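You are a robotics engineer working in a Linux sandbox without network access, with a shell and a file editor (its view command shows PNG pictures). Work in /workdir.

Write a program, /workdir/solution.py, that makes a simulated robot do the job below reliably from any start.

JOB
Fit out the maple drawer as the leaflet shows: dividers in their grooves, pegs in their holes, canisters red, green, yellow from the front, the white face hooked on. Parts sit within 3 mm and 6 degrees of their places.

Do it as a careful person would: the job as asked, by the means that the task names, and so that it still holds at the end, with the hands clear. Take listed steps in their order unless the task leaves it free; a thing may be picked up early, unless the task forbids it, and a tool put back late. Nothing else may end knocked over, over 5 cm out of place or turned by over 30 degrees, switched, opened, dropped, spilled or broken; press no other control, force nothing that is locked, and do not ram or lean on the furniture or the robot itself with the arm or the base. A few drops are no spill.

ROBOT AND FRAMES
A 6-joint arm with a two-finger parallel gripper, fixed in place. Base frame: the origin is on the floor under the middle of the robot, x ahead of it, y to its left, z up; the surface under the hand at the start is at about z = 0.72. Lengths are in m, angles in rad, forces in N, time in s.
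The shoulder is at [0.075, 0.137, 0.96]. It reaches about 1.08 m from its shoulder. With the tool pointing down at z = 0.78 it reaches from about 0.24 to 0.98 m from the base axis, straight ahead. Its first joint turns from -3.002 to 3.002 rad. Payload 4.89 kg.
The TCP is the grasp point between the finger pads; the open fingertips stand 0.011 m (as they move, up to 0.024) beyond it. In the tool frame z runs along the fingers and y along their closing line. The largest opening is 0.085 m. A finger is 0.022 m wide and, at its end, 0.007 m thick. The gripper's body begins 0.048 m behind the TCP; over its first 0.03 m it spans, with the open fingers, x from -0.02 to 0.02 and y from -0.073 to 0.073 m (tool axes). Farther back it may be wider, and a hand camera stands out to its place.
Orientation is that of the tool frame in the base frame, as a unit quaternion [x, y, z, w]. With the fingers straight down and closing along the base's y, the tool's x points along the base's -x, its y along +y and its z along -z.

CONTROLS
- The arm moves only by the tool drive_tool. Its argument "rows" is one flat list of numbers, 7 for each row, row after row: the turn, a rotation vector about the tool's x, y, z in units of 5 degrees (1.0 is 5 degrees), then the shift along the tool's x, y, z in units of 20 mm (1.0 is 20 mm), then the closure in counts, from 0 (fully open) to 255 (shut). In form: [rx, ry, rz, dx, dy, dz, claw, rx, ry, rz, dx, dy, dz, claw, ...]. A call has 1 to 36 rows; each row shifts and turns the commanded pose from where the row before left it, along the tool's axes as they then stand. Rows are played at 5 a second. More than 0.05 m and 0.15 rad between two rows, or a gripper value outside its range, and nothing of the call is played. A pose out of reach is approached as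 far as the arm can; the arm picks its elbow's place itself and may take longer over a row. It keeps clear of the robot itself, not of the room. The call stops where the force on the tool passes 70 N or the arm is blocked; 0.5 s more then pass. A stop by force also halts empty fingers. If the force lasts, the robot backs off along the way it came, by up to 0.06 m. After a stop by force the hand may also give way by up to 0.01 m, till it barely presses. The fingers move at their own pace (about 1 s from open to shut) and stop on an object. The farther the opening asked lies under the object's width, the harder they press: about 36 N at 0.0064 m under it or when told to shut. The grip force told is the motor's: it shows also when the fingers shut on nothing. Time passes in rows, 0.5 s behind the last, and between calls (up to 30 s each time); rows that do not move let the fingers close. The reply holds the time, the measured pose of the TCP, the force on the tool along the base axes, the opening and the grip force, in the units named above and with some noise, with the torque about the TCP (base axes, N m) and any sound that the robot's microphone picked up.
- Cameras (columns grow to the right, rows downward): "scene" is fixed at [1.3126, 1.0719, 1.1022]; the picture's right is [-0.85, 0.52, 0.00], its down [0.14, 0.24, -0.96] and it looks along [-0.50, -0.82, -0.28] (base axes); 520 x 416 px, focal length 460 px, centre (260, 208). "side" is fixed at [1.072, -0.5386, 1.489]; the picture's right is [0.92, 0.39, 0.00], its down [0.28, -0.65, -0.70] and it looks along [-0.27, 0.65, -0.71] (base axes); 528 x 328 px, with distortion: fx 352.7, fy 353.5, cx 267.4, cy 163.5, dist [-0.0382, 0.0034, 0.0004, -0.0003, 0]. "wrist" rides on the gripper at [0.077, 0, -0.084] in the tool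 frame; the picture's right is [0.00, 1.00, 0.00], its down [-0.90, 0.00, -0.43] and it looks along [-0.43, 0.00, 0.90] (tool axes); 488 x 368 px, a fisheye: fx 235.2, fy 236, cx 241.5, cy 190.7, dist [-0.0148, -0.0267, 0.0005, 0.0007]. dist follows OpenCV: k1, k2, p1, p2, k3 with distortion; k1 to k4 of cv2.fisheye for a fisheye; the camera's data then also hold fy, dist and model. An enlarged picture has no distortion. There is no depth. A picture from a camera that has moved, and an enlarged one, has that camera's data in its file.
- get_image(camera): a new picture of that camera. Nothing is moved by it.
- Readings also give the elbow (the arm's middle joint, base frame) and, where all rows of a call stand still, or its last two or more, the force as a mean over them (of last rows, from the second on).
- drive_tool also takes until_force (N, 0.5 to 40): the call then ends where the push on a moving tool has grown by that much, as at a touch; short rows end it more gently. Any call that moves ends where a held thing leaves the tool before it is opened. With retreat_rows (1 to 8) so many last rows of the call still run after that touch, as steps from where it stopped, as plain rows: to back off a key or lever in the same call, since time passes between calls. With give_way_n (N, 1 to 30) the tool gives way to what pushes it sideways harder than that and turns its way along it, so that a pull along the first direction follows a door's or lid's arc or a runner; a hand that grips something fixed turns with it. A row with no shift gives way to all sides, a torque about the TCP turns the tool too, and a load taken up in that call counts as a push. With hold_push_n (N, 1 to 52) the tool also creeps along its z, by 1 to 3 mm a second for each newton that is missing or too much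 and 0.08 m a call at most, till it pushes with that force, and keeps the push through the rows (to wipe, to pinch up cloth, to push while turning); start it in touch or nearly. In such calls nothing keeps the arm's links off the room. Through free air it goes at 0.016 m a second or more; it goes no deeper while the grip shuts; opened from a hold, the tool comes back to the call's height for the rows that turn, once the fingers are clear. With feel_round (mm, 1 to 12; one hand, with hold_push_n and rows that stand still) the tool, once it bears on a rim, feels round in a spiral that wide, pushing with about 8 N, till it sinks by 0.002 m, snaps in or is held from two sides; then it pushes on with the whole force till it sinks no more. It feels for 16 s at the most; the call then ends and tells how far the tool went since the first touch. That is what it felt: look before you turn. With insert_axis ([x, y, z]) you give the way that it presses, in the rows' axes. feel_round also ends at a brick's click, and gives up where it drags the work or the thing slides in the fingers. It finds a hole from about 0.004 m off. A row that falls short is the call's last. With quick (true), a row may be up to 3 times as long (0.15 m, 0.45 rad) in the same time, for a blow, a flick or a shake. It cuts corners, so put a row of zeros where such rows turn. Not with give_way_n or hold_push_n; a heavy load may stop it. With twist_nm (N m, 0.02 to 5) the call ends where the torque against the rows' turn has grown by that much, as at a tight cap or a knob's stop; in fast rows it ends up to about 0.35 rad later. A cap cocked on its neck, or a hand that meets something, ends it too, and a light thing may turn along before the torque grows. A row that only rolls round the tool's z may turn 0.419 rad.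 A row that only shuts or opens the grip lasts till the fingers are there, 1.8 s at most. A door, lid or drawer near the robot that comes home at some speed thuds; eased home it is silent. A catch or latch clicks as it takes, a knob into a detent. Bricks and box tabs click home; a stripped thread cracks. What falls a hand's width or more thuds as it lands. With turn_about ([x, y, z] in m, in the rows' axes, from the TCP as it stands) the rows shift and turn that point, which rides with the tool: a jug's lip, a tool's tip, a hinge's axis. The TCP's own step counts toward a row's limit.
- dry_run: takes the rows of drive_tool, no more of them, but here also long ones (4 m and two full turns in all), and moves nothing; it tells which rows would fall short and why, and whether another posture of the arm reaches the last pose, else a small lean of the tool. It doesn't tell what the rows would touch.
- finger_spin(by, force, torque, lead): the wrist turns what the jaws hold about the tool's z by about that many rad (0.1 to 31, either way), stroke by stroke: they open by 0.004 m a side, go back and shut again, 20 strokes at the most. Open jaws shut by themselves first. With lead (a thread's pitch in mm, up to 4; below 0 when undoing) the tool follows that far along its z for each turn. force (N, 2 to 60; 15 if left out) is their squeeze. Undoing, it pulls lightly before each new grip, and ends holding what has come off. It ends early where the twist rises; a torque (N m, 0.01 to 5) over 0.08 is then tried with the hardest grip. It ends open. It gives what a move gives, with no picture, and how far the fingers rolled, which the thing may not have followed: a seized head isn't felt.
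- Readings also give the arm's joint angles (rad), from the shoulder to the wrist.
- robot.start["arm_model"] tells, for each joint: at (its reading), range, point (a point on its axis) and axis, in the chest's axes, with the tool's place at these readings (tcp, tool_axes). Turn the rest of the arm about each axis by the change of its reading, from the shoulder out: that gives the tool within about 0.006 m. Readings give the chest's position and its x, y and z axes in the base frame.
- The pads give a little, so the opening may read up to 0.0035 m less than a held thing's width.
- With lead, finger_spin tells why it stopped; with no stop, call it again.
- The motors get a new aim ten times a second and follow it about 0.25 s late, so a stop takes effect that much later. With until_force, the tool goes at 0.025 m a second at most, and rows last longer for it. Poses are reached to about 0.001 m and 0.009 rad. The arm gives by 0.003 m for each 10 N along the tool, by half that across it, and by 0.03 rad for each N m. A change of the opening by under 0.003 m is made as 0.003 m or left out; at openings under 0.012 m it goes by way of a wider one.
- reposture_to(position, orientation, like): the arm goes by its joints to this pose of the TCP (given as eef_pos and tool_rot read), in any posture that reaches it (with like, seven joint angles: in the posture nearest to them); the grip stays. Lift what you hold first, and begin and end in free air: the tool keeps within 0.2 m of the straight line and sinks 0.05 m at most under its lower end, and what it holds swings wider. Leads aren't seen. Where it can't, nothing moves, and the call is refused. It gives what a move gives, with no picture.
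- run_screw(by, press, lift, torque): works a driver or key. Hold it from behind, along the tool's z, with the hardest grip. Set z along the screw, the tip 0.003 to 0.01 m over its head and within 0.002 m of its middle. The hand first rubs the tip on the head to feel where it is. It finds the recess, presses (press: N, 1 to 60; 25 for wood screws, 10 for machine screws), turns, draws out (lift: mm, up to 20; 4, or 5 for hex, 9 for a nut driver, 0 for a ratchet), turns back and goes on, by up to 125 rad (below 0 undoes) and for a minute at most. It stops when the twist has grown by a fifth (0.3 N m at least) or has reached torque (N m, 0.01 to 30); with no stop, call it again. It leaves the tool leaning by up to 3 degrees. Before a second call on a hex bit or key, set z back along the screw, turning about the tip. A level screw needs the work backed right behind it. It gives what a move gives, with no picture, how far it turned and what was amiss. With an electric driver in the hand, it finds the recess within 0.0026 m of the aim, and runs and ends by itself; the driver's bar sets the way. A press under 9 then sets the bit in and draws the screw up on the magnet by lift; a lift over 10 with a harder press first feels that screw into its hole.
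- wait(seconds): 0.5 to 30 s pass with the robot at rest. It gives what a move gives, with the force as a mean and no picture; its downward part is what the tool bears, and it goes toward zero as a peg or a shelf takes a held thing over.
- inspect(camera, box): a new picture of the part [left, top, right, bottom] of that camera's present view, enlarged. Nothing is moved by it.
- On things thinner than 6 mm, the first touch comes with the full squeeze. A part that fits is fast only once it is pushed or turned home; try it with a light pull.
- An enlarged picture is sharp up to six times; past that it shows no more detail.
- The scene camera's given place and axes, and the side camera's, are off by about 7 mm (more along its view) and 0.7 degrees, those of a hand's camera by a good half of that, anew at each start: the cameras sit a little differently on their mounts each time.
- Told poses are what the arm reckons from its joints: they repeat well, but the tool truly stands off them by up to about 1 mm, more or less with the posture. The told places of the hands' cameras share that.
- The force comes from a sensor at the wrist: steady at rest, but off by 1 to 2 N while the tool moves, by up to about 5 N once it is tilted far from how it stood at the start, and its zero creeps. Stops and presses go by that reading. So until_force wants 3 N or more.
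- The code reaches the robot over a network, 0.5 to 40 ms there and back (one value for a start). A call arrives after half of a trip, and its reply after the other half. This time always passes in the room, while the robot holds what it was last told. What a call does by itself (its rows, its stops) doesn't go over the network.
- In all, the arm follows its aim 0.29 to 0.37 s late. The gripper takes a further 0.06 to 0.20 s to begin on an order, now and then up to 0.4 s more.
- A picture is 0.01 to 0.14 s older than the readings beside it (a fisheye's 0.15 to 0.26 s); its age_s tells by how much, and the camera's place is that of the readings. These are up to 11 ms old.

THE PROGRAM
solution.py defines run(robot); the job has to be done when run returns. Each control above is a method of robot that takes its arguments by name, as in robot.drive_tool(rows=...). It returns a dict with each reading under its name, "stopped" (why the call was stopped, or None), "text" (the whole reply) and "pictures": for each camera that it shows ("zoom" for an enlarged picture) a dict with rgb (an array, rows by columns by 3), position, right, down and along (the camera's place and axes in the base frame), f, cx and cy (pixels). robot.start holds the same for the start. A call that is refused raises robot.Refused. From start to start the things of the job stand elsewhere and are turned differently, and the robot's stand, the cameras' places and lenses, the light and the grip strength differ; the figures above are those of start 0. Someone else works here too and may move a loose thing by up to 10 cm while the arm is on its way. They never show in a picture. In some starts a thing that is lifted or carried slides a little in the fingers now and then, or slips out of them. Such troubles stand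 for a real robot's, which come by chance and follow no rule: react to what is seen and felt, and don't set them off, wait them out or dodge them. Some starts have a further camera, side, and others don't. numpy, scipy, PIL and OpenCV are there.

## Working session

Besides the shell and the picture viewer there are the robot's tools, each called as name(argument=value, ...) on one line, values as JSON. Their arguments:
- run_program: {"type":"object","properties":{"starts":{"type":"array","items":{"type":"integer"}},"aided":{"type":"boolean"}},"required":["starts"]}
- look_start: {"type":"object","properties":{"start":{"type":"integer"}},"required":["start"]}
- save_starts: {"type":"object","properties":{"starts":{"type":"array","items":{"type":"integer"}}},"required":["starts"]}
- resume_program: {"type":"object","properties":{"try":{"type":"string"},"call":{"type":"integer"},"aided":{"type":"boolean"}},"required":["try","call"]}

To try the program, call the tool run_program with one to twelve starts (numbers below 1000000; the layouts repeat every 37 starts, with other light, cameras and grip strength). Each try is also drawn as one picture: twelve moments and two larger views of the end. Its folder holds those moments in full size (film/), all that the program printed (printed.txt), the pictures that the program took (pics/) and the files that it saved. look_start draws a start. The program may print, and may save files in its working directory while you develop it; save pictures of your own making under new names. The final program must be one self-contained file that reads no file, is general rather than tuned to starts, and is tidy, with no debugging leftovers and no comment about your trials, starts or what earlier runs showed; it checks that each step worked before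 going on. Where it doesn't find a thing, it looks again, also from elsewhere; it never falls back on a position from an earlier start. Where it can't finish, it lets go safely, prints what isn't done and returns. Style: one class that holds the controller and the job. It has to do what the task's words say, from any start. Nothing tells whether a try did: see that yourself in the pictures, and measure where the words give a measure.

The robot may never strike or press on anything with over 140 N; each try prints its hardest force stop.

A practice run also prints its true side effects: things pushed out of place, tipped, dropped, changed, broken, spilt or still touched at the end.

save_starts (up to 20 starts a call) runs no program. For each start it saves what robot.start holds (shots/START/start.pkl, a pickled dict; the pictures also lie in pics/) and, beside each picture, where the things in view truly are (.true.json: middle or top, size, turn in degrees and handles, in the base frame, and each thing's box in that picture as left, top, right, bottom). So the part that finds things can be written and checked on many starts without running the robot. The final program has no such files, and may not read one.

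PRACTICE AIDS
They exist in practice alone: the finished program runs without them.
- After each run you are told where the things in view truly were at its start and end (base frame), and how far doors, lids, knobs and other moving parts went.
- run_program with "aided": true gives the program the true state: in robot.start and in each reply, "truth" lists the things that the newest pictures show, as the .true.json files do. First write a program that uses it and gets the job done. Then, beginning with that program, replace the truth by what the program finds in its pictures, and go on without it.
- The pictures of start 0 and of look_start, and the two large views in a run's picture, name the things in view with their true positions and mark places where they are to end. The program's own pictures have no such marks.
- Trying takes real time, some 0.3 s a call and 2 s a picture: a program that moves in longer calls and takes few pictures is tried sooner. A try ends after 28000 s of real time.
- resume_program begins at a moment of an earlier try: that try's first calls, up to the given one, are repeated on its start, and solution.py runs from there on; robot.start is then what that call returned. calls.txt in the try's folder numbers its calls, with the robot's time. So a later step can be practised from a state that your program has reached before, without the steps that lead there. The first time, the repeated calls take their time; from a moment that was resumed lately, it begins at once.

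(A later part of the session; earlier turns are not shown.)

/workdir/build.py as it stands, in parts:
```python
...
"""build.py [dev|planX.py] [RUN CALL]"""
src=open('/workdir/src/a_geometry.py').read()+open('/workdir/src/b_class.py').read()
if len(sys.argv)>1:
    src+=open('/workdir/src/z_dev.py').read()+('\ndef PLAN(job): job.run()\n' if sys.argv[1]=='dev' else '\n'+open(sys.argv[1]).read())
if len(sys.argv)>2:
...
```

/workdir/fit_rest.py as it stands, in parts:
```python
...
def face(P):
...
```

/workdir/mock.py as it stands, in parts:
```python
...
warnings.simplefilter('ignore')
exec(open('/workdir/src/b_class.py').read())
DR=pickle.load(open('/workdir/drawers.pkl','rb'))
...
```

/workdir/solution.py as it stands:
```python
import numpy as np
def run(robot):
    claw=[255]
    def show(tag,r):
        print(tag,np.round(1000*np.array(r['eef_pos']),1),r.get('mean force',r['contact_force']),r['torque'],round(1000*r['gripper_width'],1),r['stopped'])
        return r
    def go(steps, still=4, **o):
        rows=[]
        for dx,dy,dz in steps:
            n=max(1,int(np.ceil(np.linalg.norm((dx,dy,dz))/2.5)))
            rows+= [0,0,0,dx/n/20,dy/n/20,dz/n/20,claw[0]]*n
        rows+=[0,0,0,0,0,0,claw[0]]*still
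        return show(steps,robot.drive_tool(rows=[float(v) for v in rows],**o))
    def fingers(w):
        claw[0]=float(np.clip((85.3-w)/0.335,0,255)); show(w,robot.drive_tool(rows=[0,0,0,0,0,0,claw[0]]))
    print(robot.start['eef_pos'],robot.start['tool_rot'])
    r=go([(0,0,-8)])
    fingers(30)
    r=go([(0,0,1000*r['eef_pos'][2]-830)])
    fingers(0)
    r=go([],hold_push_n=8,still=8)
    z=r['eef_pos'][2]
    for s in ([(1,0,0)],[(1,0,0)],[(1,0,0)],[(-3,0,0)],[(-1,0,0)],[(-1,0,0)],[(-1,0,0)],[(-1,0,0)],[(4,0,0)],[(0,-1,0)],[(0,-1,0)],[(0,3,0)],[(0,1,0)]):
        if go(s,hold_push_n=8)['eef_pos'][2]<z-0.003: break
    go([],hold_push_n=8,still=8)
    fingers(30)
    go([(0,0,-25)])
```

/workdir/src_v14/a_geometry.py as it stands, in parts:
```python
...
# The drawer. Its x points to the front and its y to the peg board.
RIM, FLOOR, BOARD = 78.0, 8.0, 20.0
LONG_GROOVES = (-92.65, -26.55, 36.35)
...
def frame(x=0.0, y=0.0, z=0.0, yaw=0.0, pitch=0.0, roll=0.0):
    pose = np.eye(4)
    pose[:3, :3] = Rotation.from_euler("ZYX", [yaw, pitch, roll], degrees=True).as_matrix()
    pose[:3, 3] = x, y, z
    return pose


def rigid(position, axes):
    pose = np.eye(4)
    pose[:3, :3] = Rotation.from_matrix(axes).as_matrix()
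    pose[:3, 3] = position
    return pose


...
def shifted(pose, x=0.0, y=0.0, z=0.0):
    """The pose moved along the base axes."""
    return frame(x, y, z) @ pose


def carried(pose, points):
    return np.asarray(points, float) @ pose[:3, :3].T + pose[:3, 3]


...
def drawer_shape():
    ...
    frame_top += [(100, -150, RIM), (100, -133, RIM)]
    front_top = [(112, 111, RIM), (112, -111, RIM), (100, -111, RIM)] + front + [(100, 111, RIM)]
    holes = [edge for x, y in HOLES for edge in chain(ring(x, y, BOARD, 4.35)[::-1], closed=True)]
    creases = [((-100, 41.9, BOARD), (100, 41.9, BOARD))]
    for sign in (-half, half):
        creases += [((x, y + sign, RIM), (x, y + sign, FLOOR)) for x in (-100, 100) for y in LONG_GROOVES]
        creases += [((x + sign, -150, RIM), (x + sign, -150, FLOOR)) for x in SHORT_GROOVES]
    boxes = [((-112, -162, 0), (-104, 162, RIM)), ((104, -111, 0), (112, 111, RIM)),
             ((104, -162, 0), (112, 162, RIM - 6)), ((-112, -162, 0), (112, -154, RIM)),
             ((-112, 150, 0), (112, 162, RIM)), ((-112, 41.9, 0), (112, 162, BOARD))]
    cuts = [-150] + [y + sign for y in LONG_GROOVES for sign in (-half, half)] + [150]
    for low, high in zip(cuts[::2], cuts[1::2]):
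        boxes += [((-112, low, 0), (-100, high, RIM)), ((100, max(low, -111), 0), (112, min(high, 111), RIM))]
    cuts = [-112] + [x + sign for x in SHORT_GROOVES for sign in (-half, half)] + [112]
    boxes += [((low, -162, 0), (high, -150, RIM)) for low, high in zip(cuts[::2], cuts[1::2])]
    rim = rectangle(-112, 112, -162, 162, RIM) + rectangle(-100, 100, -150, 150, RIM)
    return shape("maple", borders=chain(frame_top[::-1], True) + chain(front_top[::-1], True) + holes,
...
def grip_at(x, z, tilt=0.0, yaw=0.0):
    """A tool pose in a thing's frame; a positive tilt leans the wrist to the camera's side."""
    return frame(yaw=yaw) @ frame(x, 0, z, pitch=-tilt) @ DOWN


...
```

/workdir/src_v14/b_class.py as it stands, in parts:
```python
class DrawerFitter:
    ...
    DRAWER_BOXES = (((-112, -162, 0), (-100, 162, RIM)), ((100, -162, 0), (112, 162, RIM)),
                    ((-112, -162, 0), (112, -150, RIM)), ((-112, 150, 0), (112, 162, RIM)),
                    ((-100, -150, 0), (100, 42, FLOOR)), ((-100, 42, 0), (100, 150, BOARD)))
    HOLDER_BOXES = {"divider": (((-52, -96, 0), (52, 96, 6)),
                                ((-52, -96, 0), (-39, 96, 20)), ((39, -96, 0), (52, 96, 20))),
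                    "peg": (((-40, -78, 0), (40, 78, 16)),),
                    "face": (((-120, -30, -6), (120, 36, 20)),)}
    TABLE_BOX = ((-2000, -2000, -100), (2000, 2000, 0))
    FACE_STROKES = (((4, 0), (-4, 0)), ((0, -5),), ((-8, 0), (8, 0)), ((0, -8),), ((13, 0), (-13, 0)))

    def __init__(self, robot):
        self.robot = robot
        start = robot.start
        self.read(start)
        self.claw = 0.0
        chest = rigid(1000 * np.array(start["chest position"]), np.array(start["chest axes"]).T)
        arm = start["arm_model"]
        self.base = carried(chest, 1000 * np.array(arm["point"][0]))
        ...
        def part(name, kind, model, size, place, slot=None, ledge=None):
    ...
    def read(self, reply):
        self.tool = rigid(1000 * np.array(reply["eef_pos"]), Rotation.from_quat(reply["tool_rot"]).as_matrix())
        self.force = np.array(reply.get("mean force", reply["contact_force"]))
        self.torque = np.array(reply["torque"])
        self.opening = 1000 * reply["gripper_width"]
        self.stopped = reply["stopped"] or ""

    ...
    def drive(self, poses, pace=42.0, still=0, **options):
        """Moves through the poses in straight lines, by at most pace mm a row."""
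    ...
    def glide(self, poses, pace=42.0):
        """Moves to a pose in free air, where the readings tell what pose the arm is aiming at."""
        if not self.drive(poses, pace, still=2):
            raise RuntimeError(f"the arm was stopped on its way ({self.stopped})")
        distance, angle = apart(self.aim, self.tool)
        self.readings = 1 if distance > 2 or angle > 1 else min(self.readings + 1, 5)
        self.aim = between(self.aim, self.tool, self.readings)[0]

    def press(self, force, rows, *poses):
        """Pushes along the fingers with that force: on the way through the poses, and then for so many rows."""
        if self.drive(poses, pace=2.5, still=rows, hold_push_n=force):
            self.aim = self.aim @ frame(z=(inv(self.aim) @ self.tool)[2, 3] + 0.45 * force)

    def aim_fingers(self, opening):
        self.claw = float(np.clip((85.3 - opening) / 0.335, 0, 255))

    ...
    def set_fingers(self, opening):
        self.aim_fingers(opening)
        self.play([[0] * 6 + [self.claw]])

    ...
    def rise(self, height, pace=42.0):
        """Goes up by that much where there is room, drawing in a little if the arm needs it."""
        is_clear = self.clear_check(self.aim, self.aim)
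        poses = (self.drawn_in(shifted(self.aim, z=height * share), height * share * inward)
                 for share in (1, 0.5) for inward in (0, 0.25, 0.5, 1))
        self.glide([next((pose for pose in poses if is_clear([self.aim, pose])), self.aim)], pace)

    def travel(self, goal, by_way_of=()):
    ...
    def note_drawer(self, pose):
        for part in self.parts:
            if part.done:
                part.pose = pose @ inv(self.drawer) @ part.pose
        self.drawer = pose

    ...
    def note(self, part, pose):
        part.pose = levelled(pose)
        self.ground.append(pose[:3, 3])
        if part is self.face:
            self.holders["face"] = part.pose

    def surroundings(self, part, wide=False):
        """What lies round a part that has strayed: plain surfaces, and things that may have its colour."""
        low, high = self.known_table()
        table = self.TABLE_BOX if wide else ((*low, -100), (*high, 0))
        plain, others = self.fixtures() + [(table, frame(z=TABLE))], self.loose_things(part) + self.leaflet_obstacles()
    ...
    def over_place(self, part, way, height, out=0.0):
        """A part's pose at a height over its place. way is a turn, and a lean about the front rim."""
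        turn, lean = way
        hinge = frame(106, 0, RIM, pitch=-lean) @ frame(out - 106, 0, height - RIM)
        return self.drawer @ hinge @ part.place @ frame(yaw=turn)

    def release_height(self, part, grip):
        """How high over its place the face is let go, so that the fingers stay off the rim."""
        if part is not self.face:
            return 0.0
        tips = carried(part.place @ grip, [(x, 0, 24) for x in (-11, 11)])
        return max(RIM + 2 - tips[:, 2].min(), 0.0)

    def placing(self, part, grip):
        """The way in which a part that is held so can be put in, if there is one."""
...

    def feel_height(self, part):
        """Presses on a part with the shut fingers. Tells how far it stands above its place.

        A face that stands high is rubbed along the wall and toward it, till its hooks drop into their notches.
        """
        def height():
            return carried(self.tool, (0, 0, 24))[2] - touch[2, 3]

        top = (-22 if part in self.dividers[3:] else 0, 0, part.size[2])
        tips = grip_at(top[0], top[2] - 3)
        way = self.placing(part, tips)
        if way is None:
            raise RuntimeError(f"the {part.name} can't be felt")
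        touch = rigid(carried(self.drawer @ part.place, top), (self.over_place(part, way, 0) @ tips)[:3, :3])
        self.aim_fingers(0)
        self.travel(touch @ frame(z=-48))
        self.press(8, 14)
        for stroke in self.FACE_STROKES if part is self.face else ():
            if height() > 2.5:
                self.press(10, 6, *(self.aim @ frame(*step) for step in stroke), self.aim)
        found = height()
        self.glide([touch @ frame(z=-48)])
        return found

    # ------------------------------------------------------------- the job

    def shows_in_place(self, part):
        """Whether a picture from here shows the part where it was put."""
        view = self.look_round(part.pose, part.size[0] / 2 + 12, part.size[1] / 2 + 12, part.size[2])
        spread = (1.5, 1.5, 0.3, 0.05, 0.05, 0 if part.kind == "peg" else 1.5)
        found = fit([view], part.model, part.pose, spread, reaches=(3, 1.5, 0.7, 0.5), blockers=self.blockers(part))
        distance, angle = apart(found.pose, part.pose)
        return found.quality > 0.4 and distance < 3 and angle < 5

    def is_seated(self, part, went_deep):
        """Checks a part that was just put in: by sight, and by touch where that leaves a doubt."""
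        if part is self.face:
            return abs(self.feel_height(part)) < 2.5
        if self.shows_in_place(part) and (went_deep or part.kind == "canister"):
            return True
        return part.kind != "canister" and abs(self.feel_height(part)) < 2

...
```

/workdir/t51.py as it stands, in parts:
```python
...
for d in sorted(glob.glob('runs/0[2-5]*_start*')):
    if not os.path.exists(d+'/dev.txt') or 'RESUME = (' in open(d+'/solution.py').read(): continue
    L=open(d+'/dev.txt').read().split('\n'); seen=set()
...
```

resume_program(try="054_start103", call=371)

```text
start 103: the program ran to its end; ended at 585 s after 21 calls; force stops 0; side effects: none; picture: runs/056_start103/film.png
truly, at the start (base frame, m): long notched divider middle [0.892, -0.114, 0.748], turned 120.0 degrees; long plain divider middle [0.872, -0.079, 0.748], turned 120.0 degrees; long plain divider middle [0.912, -0.149, 0.748], turned 120.0 degrees; short notched divider middle [0.952, -0.218, 0.748], turned 120.0 degrees; short notched divider middle [0.932, -0.183, 0.748], turned 120.0 degrees; walnut cup peg middle [0.695, -0.236, 0.759], turned 76.0 degrees; walnut cup peg middle [0.648, -0.225, 0.759], turned 76.0 degrees; walnut cup peg middle [0.708, -0.182, 0.759], turned 76.0 degrees; walnut cup peg middle [0.661, -0.171, 0.759], turned 76.0 degrees; walnut cup peg middle [0.721, -0.129, 0.759], turned 76.0 degrees; walnut cup peg middle [0.674, -0.118, 0.759], turned 76.0 degrees; red canister middle [0.774, 0.496, 0.754], turned 85.0 degrees; green canister middle [0.662, 0.516, 0.754], turned -135.0 degrees; yellow canister middle [0.888, 0.55, 0.754], turned 86.0 degrees; white drawer face middle [0.783, 0.407, 0.771], turned 178.0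 degrees; white tube bulb middle [0.695, -0.46, 0.775], turned 90.0 degrees
truly, at the end (base frame, m): long notched divider middle [0.816, 0.087, 0.75], turned 90.0 degrees; long plain divider middle [0.816, 0.154, 0.75], turned 90.0 degrees; long plain divider middle [0.816, 0.217, 0.75], turned 90.0 degrees; short notched divider middle [0.85, 0.087, 0.75], turned 180.0 degrees; short notched divider middle [0.782, 0.087, 0.75], turned 180.0 degrees; walnut cup peg middle [0.754, 0.304, 0.763], turned 120.0 degrees; walnut cup peg middle [0.816, 0.249, 0.763], turned 121.0 degrees; walnut cup peg middle [0.754, 0.249, 0.763], turned 90.0 degrees; walnut cup peg middle [0.878, 0.303, 0.763], turned 91.0 degrees; walnut cup peg middle [0.816, 0.303, 0.763], turned 91.0 degrees; walnut cup peg middle [0.878, 0.249, 0.763], turned 107.0 degrees; red canister middle [0.883, 0.186, 0.762], turned 90.0 degrees; green canister middle [0.816, 0.186, 0.762], turned -90.0 degrees; yellow canister middle [0.751, 0.185, 0.762], turned 90.0 degrees; white drawer face middle [0.942, 0.178, 0.774], turned 90.0 degrees; maple drawer box middle [0.816, 0.18, 0.759], turned 90.0 degrees
[0.9362, 0.1794, 0.8424] [0.709, 0.705, 0.012, 0.012]
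[(0, 0, -8)] [936.2 179.3 845.5] [0.24, -0.12, 0.14] [0.0, 0.01, -0.01] 0.0 None
30 [936.2 179.5 846.3] [0.52, -0.59, -0.2] [0.12, 0.11, 0.01] 30.0 None
[(0, 0, 15.5)] [936.3 179.5 830.4] [0.11, -0.44, 0.76] [0.06, 0.04, 0.0] 30.0 None
0 [936.4 179.5 830.7] [0.73, -0.35, 1.11] [0.06, 0.1, 0.0] 17.9 None
[] [936.4 179.5 830.7] [0.19, -0.35, 7.16] [0.06, 0.19, -0.01] 17.9 None
[(1, 0, 0)] [936.5 179.5 830.7] [-1.6, -2.32, 8.43] [0.08, 0.21, 0.01] 17.9 None
[(1, 0, 0)] [936.5 179.8 830.7] [-0.49, -4.9, 8.05] [0.1, 0.17, 0.0] 17.9 None
[(1, 0, 0)] [936.5 179.9 830.7] [-0.43, -5.14, 8.23] [0.07, 0.2, 0.03] 17.9 None
[(-3, 0, 0)] [936.5 179.9 830.7] [0.32, -0.36, 8.02] [0.11, 0.24, -0.01] 17.9 None
[(-1, 0, 0)] [936.4 179.9 830.7] [2.08, 1.82, 7.72] [0.01, 0.16, -0.04] 17.9 None
[(-1, 0, 0)] [936.4 179.5 830.6] [0.85, 4.23, 8.15] [0.02, 0.22, -0.01] 17.9 None
[(-1, 0, 0)] [936.4 179.3 830.6] [0.85, 4.28, 7.85] [0.06, 0.25, -0.01] 17.9 None
[(-1, 0, 0)] [936.  177.6 830.7] [1.27, 3.95, 7.78] [0.05, 0.23, -0.08] 17.9 None
[(4, 0, 0)] [936.3 177.9 830.7] [-2.11, -4.0, 8.4] [0.14, 0.33, 0.0] 17.9 None
[(0, -1, 0)] [936.2 177.9 830.7] [1.81, -2.96, 7.55] [0.07, 0.29, 0.01] 17.9 None
[(0, -1, 0)] [936.  178.  830.8] [4.03, -3.71, 8.29] [0.09, 0.27, -0.01] 17.9 None
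[(0, 3, 0)] [936.4 178.1 830.9] [-2.11, -4.33, 8.13] [0.1, 0.34, -0.01] 17.9 None
[(0, 1, 0)] [937.2 178.6 830.9] [-3.64, -3.04, 7.82] [0.12, 0.29, 0.02] 17.9 None
[] [937.2 178.6 830.9] [-3.41, -2.97, 7.82] [0.11, 0.27, 0.03] 17.9 None
30 [937.3 178.6 830.8] [0.31, -0.88, 0.42] [0.2, 0.08, 0.01] 29.6 None
[(0, 0, -25)] [938.1 179.3 851.8] [0.2, -0.8, -0.52] [0.13, 0.04, -0.01] 29.6 None
```

```bash
cd /workdir && python3 - <<'EOF'
s=open('solution.py').read()
a=s.index("    for s in ([(1,0,0)]"); b=s.index("        if go(s,hold")
s=s[:a]+"    for s in [[(1,0,0)]]*7+[[(-4,0,0)]]+[[(-1,0,0)]]*10:\n"+s[b:]
open('solution.py','w').write(s)
EOF
```

```text
(no output)
```

resume_program(try="054_start103", call=371)

```text
start 103: the program ran to its end; ended at 569 s after 12 calls; force stops 0; side effects: none; picture: runs/057_start103/film.png
truly, at the start (base frame, m): long notched divider middle [0.892, -0.114, 0.748], turned 120.0 degrees; long plain divider middle [0.872, -0.079, 0.748], turned 120.0 degrees; long plain divider middle [0.912, -0.149, 0.748], turned 120.0 degrees; short notched divider middle [0.952, -0.218, 0.748], turned 120.0 degrees; short notched divider middle [0.932, -0.183, 0.748], turned 120.0 degrees; walnut cup peg middle [0.695, -0.236, 0.759], turned 76.0 degrees; walnut cup peg middle [0.648, -0.225, 0.759], turned 76.0 degrees; walnut cup peg middle [0.708, -0.182, 0.759], turned 76.0 degrees; walnut cup peg middle [0.661, -0.171, 0.759], turned 76.0 degrees; walnut cup peg middle [0.721, -0.129, 0.759], turned 76.0 degrees; walnut cup peg middle [0.674, -0.118, 0.759], turned 76.0 degrees; red canister middle [0.774, 0.496, 0.754], turned 85.0 degrees; green canister middle [0.662, 0.516, 0.754], turned -135.0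 degrees; yellow canister middle [0.888, 0.55, 0.754], turned 86.0 degrees; white drawer face middle [0.783, 0.407, 0.771], turned 178.0 degrees; white tube bulb middle [0.695, -0.46, 0.775], turned 90.0 degrees
truly, at the end (base frame, m): long notched divider middle [0.816, 0.087, 0.75], turned 90.0 degrees; long plain divider middle [0.816, 0.154, 0.75], turned 90.0 degrees; long plain divider middle [0.816, 0.217, 0.75], turned 90.0 degrees; short notched divider middle [0.85, 0.087, 0.75], turned 180.0 degrees; short notched divider middle [0.782, 0.087, 0.75], turned 180.0 degrees; walnut cup peg middle [0.754, 0.304, 0.763], turned 120.0 degrees; walnut cup peg middle [0.816, 0.249, 0.763], turned 121.0 degrees; walnut cup peg middle [0.754, 0.249, 0.763], turned 90.0 degrees; walnut cup peg middle [0.878, 0.303, 0.763], turned 91.0 degrees; walnut cup peg middle [0.816, 0.303, 0.763], turned 91.0 degrees; walnut cup peg middle [0.878, 0.249, 0.763], turned 107.0 degrees; red canister middle [0.883, 0.187, 0.762], turned 90.0 degrees; green canister middle [0.816, 0.186, 0.762], turned -90.0 degrees; yellow canister middle [0.751, 0.185, 0.762], turned 90.0 degrees; white drawer face middle [0.941, 0.181, 0.768], turned 90.0 degrees; maple drawer box middle [0.816, 0.18, 0.759], turned 90.0 degrees
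[0.9362, 0.1794, 0.8424] [0.709, 0.705, 0.012, 0.012]
[(0, 0, -8)] [936.2 179.3 845.5] [0.24, -0.12, 0.14] [0.0, 0.01, -0.01] 0.0 None
30 [936.2 179.5 846.3] [0.52, -0.59, -0.2] [0.12, 0.11, 0.01] 30.0 None
[(0, 0, 15.5)] [936.3 179.5 830.4] [0.11, -0.44, 0.76] [0.06, 0.04, 0.0] 30.0 None
0 [936.4 179.5 830.7] [0.73, -0.35, 1.11] [0.06, 0.1, 0.0] 17.9 None
[] [936.4 179.5 830.7] [0.19, -0.35, 7.16] [0.06, 0.19, -0.01] 17.9 None
[(1, 0, 0)] [936.5 179.5 830.7] [-1.6, -2.32, 8.43] [0.08, 0.21, 0.01] 17.9 None
[(1, 0, 0)] [936.5 179.8 830.7] [-0.49, -4.9, 8.05] [0.1, 0.17, 0.0] 17.9 None
[(1, 0, 0)] [936.5 179.9 830.7] [-0.43, -5.14, 8.23] [0.07, 0.2, 0.03] 17.9 None
[(1, 0, 0)] [936.1 182.1 824.9] [-0.03, -3.01, 4.66] [-0.03, 0.38, -0.04] 17.9 None
[] [936.1 182.1 824.8] [-0.35, -2.75, 7.82] [-0.04, 0.37, -0.04] 17.9 None
30 [936.1 182.1 824.8] [0.73, -0.7, 0.57] [0.11, 0.06, 0.01] 29.6 None
[(0, 0, -25)] [935.9 183.5 845.7] [0.36, -1.4, -0.63] [0.22, 0.09, 0.01] 29.6 None
```

```bash
cd /workdir && cat src/z_dev.py | cut -c1-220; cat planR.py; grep -A6 "sight white face" runs/05[24]_start*/dev.txt | grep "held (" | sed 's/.*held//' | awk '{print $NF}' | tr -d ')' | sort -n | tr '\n' ' '
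```

```text
# ======== development hooks ========
import pickle, time, traceback, warnings; warnings.simplefilter('ignore')
LOG = []; STATES = {}; RESUME = None
def _show(P):
    e = Rotation.from_matrix(P[:3, :3]).as_euler('ZYX', degrees=True); return '(%.2f %.2f %.2f|%.2f %.2f %.2f)' % (*P[:3, 3], *e)
def _slim(v):
    return {k: x for k, x in vars(v).items() if k != 'image'}
_fit = fit
def fit(views, model, pose, spread, *a, **k):
    k = {**dict(zip(('reaches', 'blockers', 'pivot'), a)), **k}
    r = _fit(views, model, pose, spread, **k)
    if QUIET: return r
    LOG.append(dict(kind='fit', views=[_slim(v) for v in views], model=vars(model), pose=pose, spread=spread, k=k, out=r.pose, quality=r.quality))
    if VERBOSE: print('    fit', model.colour, [v.n for v in views], 'q%.2f' % r.quality, _show(r.pose), 'd', _show(inv(pose) @ r.pose))
    return r
_scan = scan
def scan(view, model, around, reach, turns, count=3):
    r = _scan(view, model, around, reach, turns, count)
    LOG.append(dict(kind='scan', views=[_slim(view)], model=vars(model), pose=around, reach=reach, turns=turns, out=r[0][1], all=r))
    if VERBOSE: print('    scan', model.colour, view.n, [round(s, 2) for s, _ in r], _show(r[0][1]))
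    return r
VERBOSE = True; QUIET = False
_hunt, _rwu = hunt, right_way_up
def hunt(views, model, *a):
    global QUIET; QUIET = True; t = time.process_time(); r = _hunt(views, model, *a); QUIET = False
    LOG.append(dict(kind='hunt', views=[_slim(v) for v in views], model=vars(model), args=a, out=r[0][1], all=r, k={'blockers': as_blockers(a[2] + a[3])}))
    print('  hunt', [v.n for v in views], [round(s, 2) for s, _ in r[:4]], _show(r[0][1]), '%.0fs' % (time.process_time() - t)); return r
def right_way_up(views, model, pose, blockers):
    global QUIET; QUIET = True; r = _rwu(views, model, pose, blockers); QUIET = False
    LOG.append(dict(kind='flip', views=[_slim(v) for v in views], model=vars(model), pose=pose, out=r.pose, quality=r.quality, k={'blockers': blockers}))
    print('  flip q%.2f' % r.quality, _show(r.pose)); return r
_pt = peg_top
def peg_top(view, point, reach):
    r = _pt(view, point, reach); print('  peg_top', view.n, reach, r); return r
class Spy:
    def __init__(s, robot): s.robot, s.start, s.Refused, s.n, s.t, s.truth = robot, robot.start, robot.Refused, 0, robot.start['time'], robot.start.get('truth')
    def __getattr__(s, name):
        def call(**k):
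            r = getattr(s.robot, name)(**k); s.n += 1; s.t = r.get('time', s.t)
            if r.get('truth'): s.truth = r['truth']
            if name == 'inspect': s.pic = r['pictures']['zoom']
            elif 'eef_pos' in r:
                print('  #%d t%.1f %s%s' % (s.n, s.t, name if name != 'drive_tool' else '%dr' % (len(k['rows']) // 7), ''.join(' %s=%s' % i for i in k.items() if i[0] != 'rows')), np.round(np.array(r['eef_pos']) * 1000, 
            return r
        return call
def _wrap(name):
    f = getattr(DrawerFitter, name)
    def g(self, *a, **k):
        if name in ('fit_part', 'find_strayed', 'make_room'):
            STATES[self.robot.n] = pickle.dumps({k: v for k, v in vars(self).items() if k not in ('robot', 'play')}); print('STATE', self.robot.n)
        print('>', name, *[x.name for x in a if hasattr(x, 'name')], 't%.0f' % self.robot.t); r = f(self, *a, **k)
        if name in ('sight', 'level'): print('  grasp', _show(self.grasp @ DOWN), 'drawer', _show(self.drawer), r, 'held', _show(self.pose_of(self.held)))
        if name == 'sight' and self.robot.truth:
            t = min(self.robot.truth, key=lambda t: np.linalg.norm(1000 * np.array(t['centre']) - self.tool[:3, 3])); print('  TRUTH', t['name'], t['centre'], t['yaw'], t['tilt'], t['foot_top_z'])
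        if name == 'survey': print('  drawer', _show(self.drawer), 'lens', _show(self.lens), 'leaflet', _show(self.leaflet), 'mount', _show(self.mount))
        if name in ('shows_in_place', 'check_place'): print('  =', r, 'q%.2f' % LOG[-1]['quality'], _show(inv(LOG[-1]['pose']) @ LOG[-1]['out']))
        if name == 'search_leaflet': print('  leaflet', _show(self.leaflet), [(t['centre'], t['yaw']) for t in self.robot.truth or [] if t['name'] == 'leaflet'])
        if name == 'take': print('  took' if self.held else '  not taken', 'cost %.0f open %.0f slant %.0f' % (a[1].cost, a[1].opening, slant(a[1].pose @ a[1].grip)), 'grip', _show(a[1].grip @ DOWN), 'rest', a[1].rest is
        if name == 'drag': print('  dragged', _show(a[1]), np.round(a[2]))
        if name == 'set_down': print('  left', _show(a[0].trail[-1]))
        if name in ('study', 'set_down') and self.robot.truth:
            P = a[0].pose if a[0].pose is not None else a[1] if name == 'study' else a[0].trail[-1]; c = carried(P, np.mean(a[0].body, 0))
            ts = [t for t in self.robot.truth if a[0].name.split()[-1] in t['name'] or a[0].kind in t['name']]; ts = [t for t in ts if 'block' not in t['name'] and 'rack' not in t['name'] and 'rest' not in t['name']]
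            if ts:
                t = min(ts, key=lambda t: np.linalg.norm(1000 * np.array(t['centre']) - c))
                print('  CHECK', a[0].name, r, 'rel', np.round(carried(inv(self.drawer), c)), 'tilt %.0f' % np.degrees(np.arccos(np.clip(P[2, 2], -1, 1))), '|', t['name'], 'err', np.round(c - 1000 * np.array(t['centre'])
        return r
    setattr(DrawerFitter, name, g)
for _n in ('survey', 'locate', 'take', 'put_in', 'sight', 'wiggle', 'level', 'fit_part', 'is_seated', 'let_go', 'make_room', 'drag', 'move_leaflet', 'find_strayed', 'study', 'set_down', 'settle_face', 'grip_deeper', 'sea
    if hasattr(DrawerFitter, _n): _wrap(_n)
_look = DrawerFitter.look
PICS = {}
def _look2(self, *a, **k):
    v = _look(self, *a, **k); v.n = self.robot.n; PICS[v.n] = cv2.imencode('.png', self.robot.pic['rgb'])[1]; return v
DrawerFitter.look = _look2
def run(robot):
    import sys; out = sys.stdout; sys.stdout = open('dev.txt', 'w', buffering=1)
    spy = Spy(robot); t = time.time()
    if RESUME:
        job = DrawerFitter.__new__(DrawerFitter); vars(job).update(pickle.loads(__import__('zlib').decompress(__import__('base64').b64decode(RESUME[1])))); job.robot = spy; job.bumps, job.just_bumped = 0, False; [vars(p)
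    else:
        job = DrawerFitter(spy); job.fisheye = {**job.fisheye, 'rgb': np.zeros_like(job.fisheye['rgb'][:, :, :1])}
    try:
        PLAN(job)
    except Exception:
        traceback.print_exc(file=__import__('sys').stdout); print('TRUTH', spy.truth)
    pickle.dump((LOG, PICS), open('log.pkl', 'wb')); pickle.dump(STATES, open('states.pkl', 'wb'))
    sys.stdout.close(); sys.stdout = out; print(*[l[:110] for l in open('dev.txt') if l[0] not in ' >S' and not l.startswith('TRUTH')][-6:], sep='')
    print('END t%.0f real %.0f done' % (spy.t, time.time() - t), ''.join('x' if p.done else '-' for p in job.parts))
def PLAN(job):
    todo = [p for p in job.parts if not p.done]
    for p in todo[:2 if todo[0] is job.dividers[0] else 1]:
        if not p.done and not job.complete(p): break
-0.22 -0.21 -0.21 -0.19 -0.17 -0.17 -0.15 -0.14 -0.11 -0.11 -0.11 -0.10 -0.07 -0.07 -0.07 -0.07 -0.07 -0.06 -0.06 -0.06 -0.05 -0.04 -0.03 -0.03 -0.02 -0.01 -0.01 -0.00 0.00 0.01 0.04 0.05 0.06 0.08 0.13 0.15 1.77 1.87 1.88 1.92 2.02 2.02 2.25 2.28 5.96 5.98 7.84 7.84 
```

```bash
cd /workdir && grep -n "if RESUME" -A1 src/z_dev.py | tail -1; grep -n "^for _n" src/z_dev.py; python3 - <<'EOF'
p='/workdir/src/b_class.py'
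s=open(p).read()
s=s.replace('''    FACE_STROKES = (((4, 0), (-4, 0)), ((0, -5),), ((-8, 0), (8, 0)), ((0, -8),), ((13, 0), (-13, 0)))
''','')
a=s.index("    def feel_height(self, part):"); b=s.index("    # ------------------------------------------------------------- the job")
s=s[:a]+'''    def feel_height(self, part):
        """Presses on a part with the shut fingers. Tells how far it stands above its place."""
        top = (-22 if part in self.dividers[3:] else 0, 0, part.size[2])
        tips = grip_at(top[0], top[2] - 3)
        way = self.placing(part, tips)
        if way is None:
            raise RuntimeError(f"the {part.name} can't be felt")
        touch = rigid(carried(self.drawer @ part.place, top), (self.over_place(part, way, 0) @ tips)[:3, :3])
        self.aim_fingers(0)
        self.travel(touch @ frame(z=-48))
        self.press(8, 14)
        height = carried(self.tool, (0, 0, 24))[2] - touch[2, 3]
        self.glide([touch @ frame(z=-48)])
        return height

    def ease_home(self, face):
        """Holds the face by its top edge and shifts it along the rim, till its hooks drop into their notches."""
        grip = grip_at(0, face.size[2] + 12)
        way = self.placing(face, grip)
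        if way is None:
            raise RuntimeError(f"the {face.name} can't be held by its top edge")
        tool = self.over_place(face, way, NOTCH) @ grip
        self.set_fingers(face.size[1] + 14)
        self.travel(tool @ frame(z=-22))
        if self.drive([tool], pace=5, until_force=4):
            self.set_fingers(0)
            self.press(8, 8)
            high = self.tool[2, 3]
            for step in np.repeat((1, -1, 1, -1), (5, 10, 13, 16)):
                if self.tool[2, 3] < high - NOTCH / 2:
                    break
                self.press(8, 4, self.aim @ frame(1.2 * step))
        self.set_fingers(face.size[1] + 14)
        self.glide([tool @ frame(z=-22)])

'''+s[b:]
s=s.replace('''        if part is self.face:
            return abs(self.feel_height(part)) < 2.5
''','''        if part is self.face:
            height = self.feel_height(part)
            if abs(height - NOTCH) < 3.5:
                self.ease_home(part)
                height = self.feel_height(part)
            return abs(height) < 2.5
''')
open(p,'w').write(s)
p='/workdir/src/a_geometry.py'
s=open(p).read()
s=s.replace("RIM, FLOOR, BOARD = 78.0, 8.0, 20.0","RIM, FLOOR, BOARD, NOTCH = 78.0, 8.0, 20.0, 6.0").replace("(112, 162, RIM - 6)","(112, 162, RIM - NOTCH)")
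open(p,'w').write(s)
EOF
grep -n "FACE_STROKES\|NOTCH" src/*.py
```

```text
82-        job = DrawerFitter.__new__(DrawerFitter); vars(job).update(pickle.loads(__import__('zlib').decompress(__import__('base64').b64decode(RESUME[1])))); job.robot = spy; job.bumps, job.just_bumped = 0, False; [vars(p).setdefault('fell', False) for p in job.parts]; spy.n = RESUME[0]; DrawerFitter.survey = lambda s: None
71:for _n in ('survey', 'locate', 'take', 'put_in', 'sight', 'wiggle', 'level', 'fit_part', 'is_seated', 'let_go', 'make_room', 'drag', 'move_leaflet', 'find_strayed', 'study', 'set_down', 'settle_face', 'grip_deeper', 'search_drawer', 'search_leaflet', 'shows_in_place', 'check_place', 'look_over', 'straighten', 'take_stock'):
src/a_geometry.py:23:RIM, FLOOR, BOARD, NOTCH = 78.0, 8.0, 20.0, 6.0
src/a_geometry.py:160:             ((104, -162, 0), (112, 162, RIM - NOTCH)), ((-112, -162, 0), (112, -154, RIM)),
src/b_class.py:1239:        tool = self.over_place(face, way, NOTCH) @ grip
src/b_class.py:1247:                if self.tool[2, 3] < high - NOTCH / 2:
src/b_class.py:1267:            if abs(height - NOTCH) < 3.5:
```

```bash
cd /workdir && python3 - <<'EOF'
p='/workdir/src/b_class.py'
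s=open(p).read()
s=s.replace('''        grip = grip_at(0, face.size[2] + 12)
        way = self.placing(face, grip)
        if way is None:
            raise RuntimeError(f"the {face.name} can't be held by its top edge")
        tool = self.over_place(face, way, NOTCH) @ grip
        self.set_fingers(face.size[1] + 14)
        self.travel(tool @ frame(z=-22))
''','''        grip = grip_at(0, face.size[2] - 3)
        tool = self.over_place(face, self.placing(face, grip), self.release_height(face, grip) + NOTCH) @ grip
        self.set_fingers(face.size[1] + 14)
        self.glide([tool @ frame(z=-22)])
''')
open(p,'w').write(s)
p='/workdir/src/z_dev.py'
s=open(p).read()
s=s.replace("'settle_face'","'ease_home', 'feel_height'")
open(p,'w').write(s)
EOF
cat > planF.py <<'EOF'
def PLAN(job):
    job.read(job.robot.start); job.aim = job.tool; job.claw = 255.0; job.readings = 0
    job.note_drawer(frame(815.68, 179.90, 720.2)); face = job.face; face.pose = job.drawer @ face.place; face.trail += [face.pose, face.pose]
    job.glide([shifted(job.aim, z=20)])
    _placing = job.placing
    def upset(shift):
        # lift it by 7 mm, shift it along and set it on the rim
        grip = grip_at(0, 87); tool = job.over_place(face, (0, 0), job.release_height(face, grip)) @ grip
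        job.set_fingers(32); job.glide([tool @ frame(z=-28)]); job.drive([tool], pace=5, still=2); job.set_fingers(0)
        job.drive([shifted(tool, z=9)], pace=2, still=2); job.drive([shifted(tool, y=shift, z=9)], pace=2, still=2); job.drive([shifted(tool, y=shift, z=6.5)], pace=2, still=2)
        job.set_fingers(32); job.glide([tool @ frame(z=-28)])
    print('RESULT natural', job.is_seated(face, True))
    for shift, lean in ((2.5, 0), (-3.5, 8), (4.5, 12), (-2, 6)):
        upset(shift)
        job.placing = lambda part, grip: (0, lean)
        print('RESULT', shift, lean, job.is_seated(face, True))
    job.rise(100)
EOF
python3 build.py planF.py 054_start103 347
```

```text
(no output)
```

resume_program(try="054_start103", call=371)

```text
start 103: the program ran to its end; ended at 865 s after 193 calls; force stops 0; side effects: none; picture: runs/058_start103/film.png
truly, at the start (base frame, m): long notched divider middle [0.892, -0.114, 0.748], turned 120.0 degrees; long plain divider middle [0.872, -0.079, 0.748], turned 120.0 degrees; long plain divider middle [0.912, -0.149, 0.748], turned 120.0 degrees; short notched divider middle [0.952, -0.218, 0.748], turned 120.0 degrees; short notched divider middle [0.932, -0.183, 0.748], turned 120.0 degrees; walnut cup peg middle [0.695, -0.236, 0.759], turned 76.0 degrees; walnut cup peg middle [0.648, -0.225, 0.759], turned 76.0 degrees; walnut cup peg middle [0.708, -0.182, 0.759], turned 76.0 degrees; walnut cup peg middle [0.661, -0.171, 0.759], turned 76.0 degrees; walnut cup peg middle [0.721, -0.129, 0.759], turned 76.0 degrees; walnut cup peg middle [0.674, -0.118, 0.759], turned 76.0 degrees; red canister middle [0.774, 0.496, 0.754], turned 85.0 degrees; green canister middle [0.662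, 0.516, 0.754], turned -135.0 degrees; yellow canister middle [0.888, 0.55, 0.754], turned 86.0 degrees; white drawer face middle [0.783, 0.407, 0.771], turned 178.0 degrees; white tube bulb middle [0.695, -0.46, 0.775], turned 90.0 degrees
truly, at the end (base frame, m): long notched divider middle [0.816, 0.087, 0.75], turned 90.0 degrees; long plain divider middle [0.816, 0.154, 0.75], turned 90.0 degrees; long plain divider middle [0.816, 0.217, 0.75], turned 90.0 degrees; short notched divider middle [0.849, 0.087, 0.75], turned 180.0 degrees; short notched divider middle [0.782, 0.087, 0.75], turned 180.0 degrees; walnut cup peg middle [0.754, 0.304, 0.763], turned 120.0 degrees; walnut cup peg middle [0.816, 0.249, 0.763], turned 121.0 degrees; walnut cup peg middle [0.754, 0.249, 0.763], turned 90.0 degrees; walnut cup peg middle [0.878, 0.303, 0.763], turned 91.0 degrees; walnut cup peg middle [0.815, 0.303, 0.763], turned 91.0 degrees; walnut cup peg middle [0.878, 0.249, 0.763], turned 107.0 degrees; red canister middle [0.882, 0.187, 0.762], turned 90.0 degrees; green canister middle [0.816, 0.186, 0.762], turned -90.0 degrees; yellow canister middle [0.751, 0.185, 0.762], turned 90.0 degrees; white drawer face middle [0.941, 0.181, 0.768], turned 90.0 degrees; maple drawer box middle [0.815, 0.18, 0.759], turned 90.0 degrees
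RESULT natural True
RESULT 2.5 0 True
RESULT -3.5 8 True
RESULT 4.5 12 True
RESULT -2 6 True

END t866 real 539 done xxxxxxxxxxxxxx-
```

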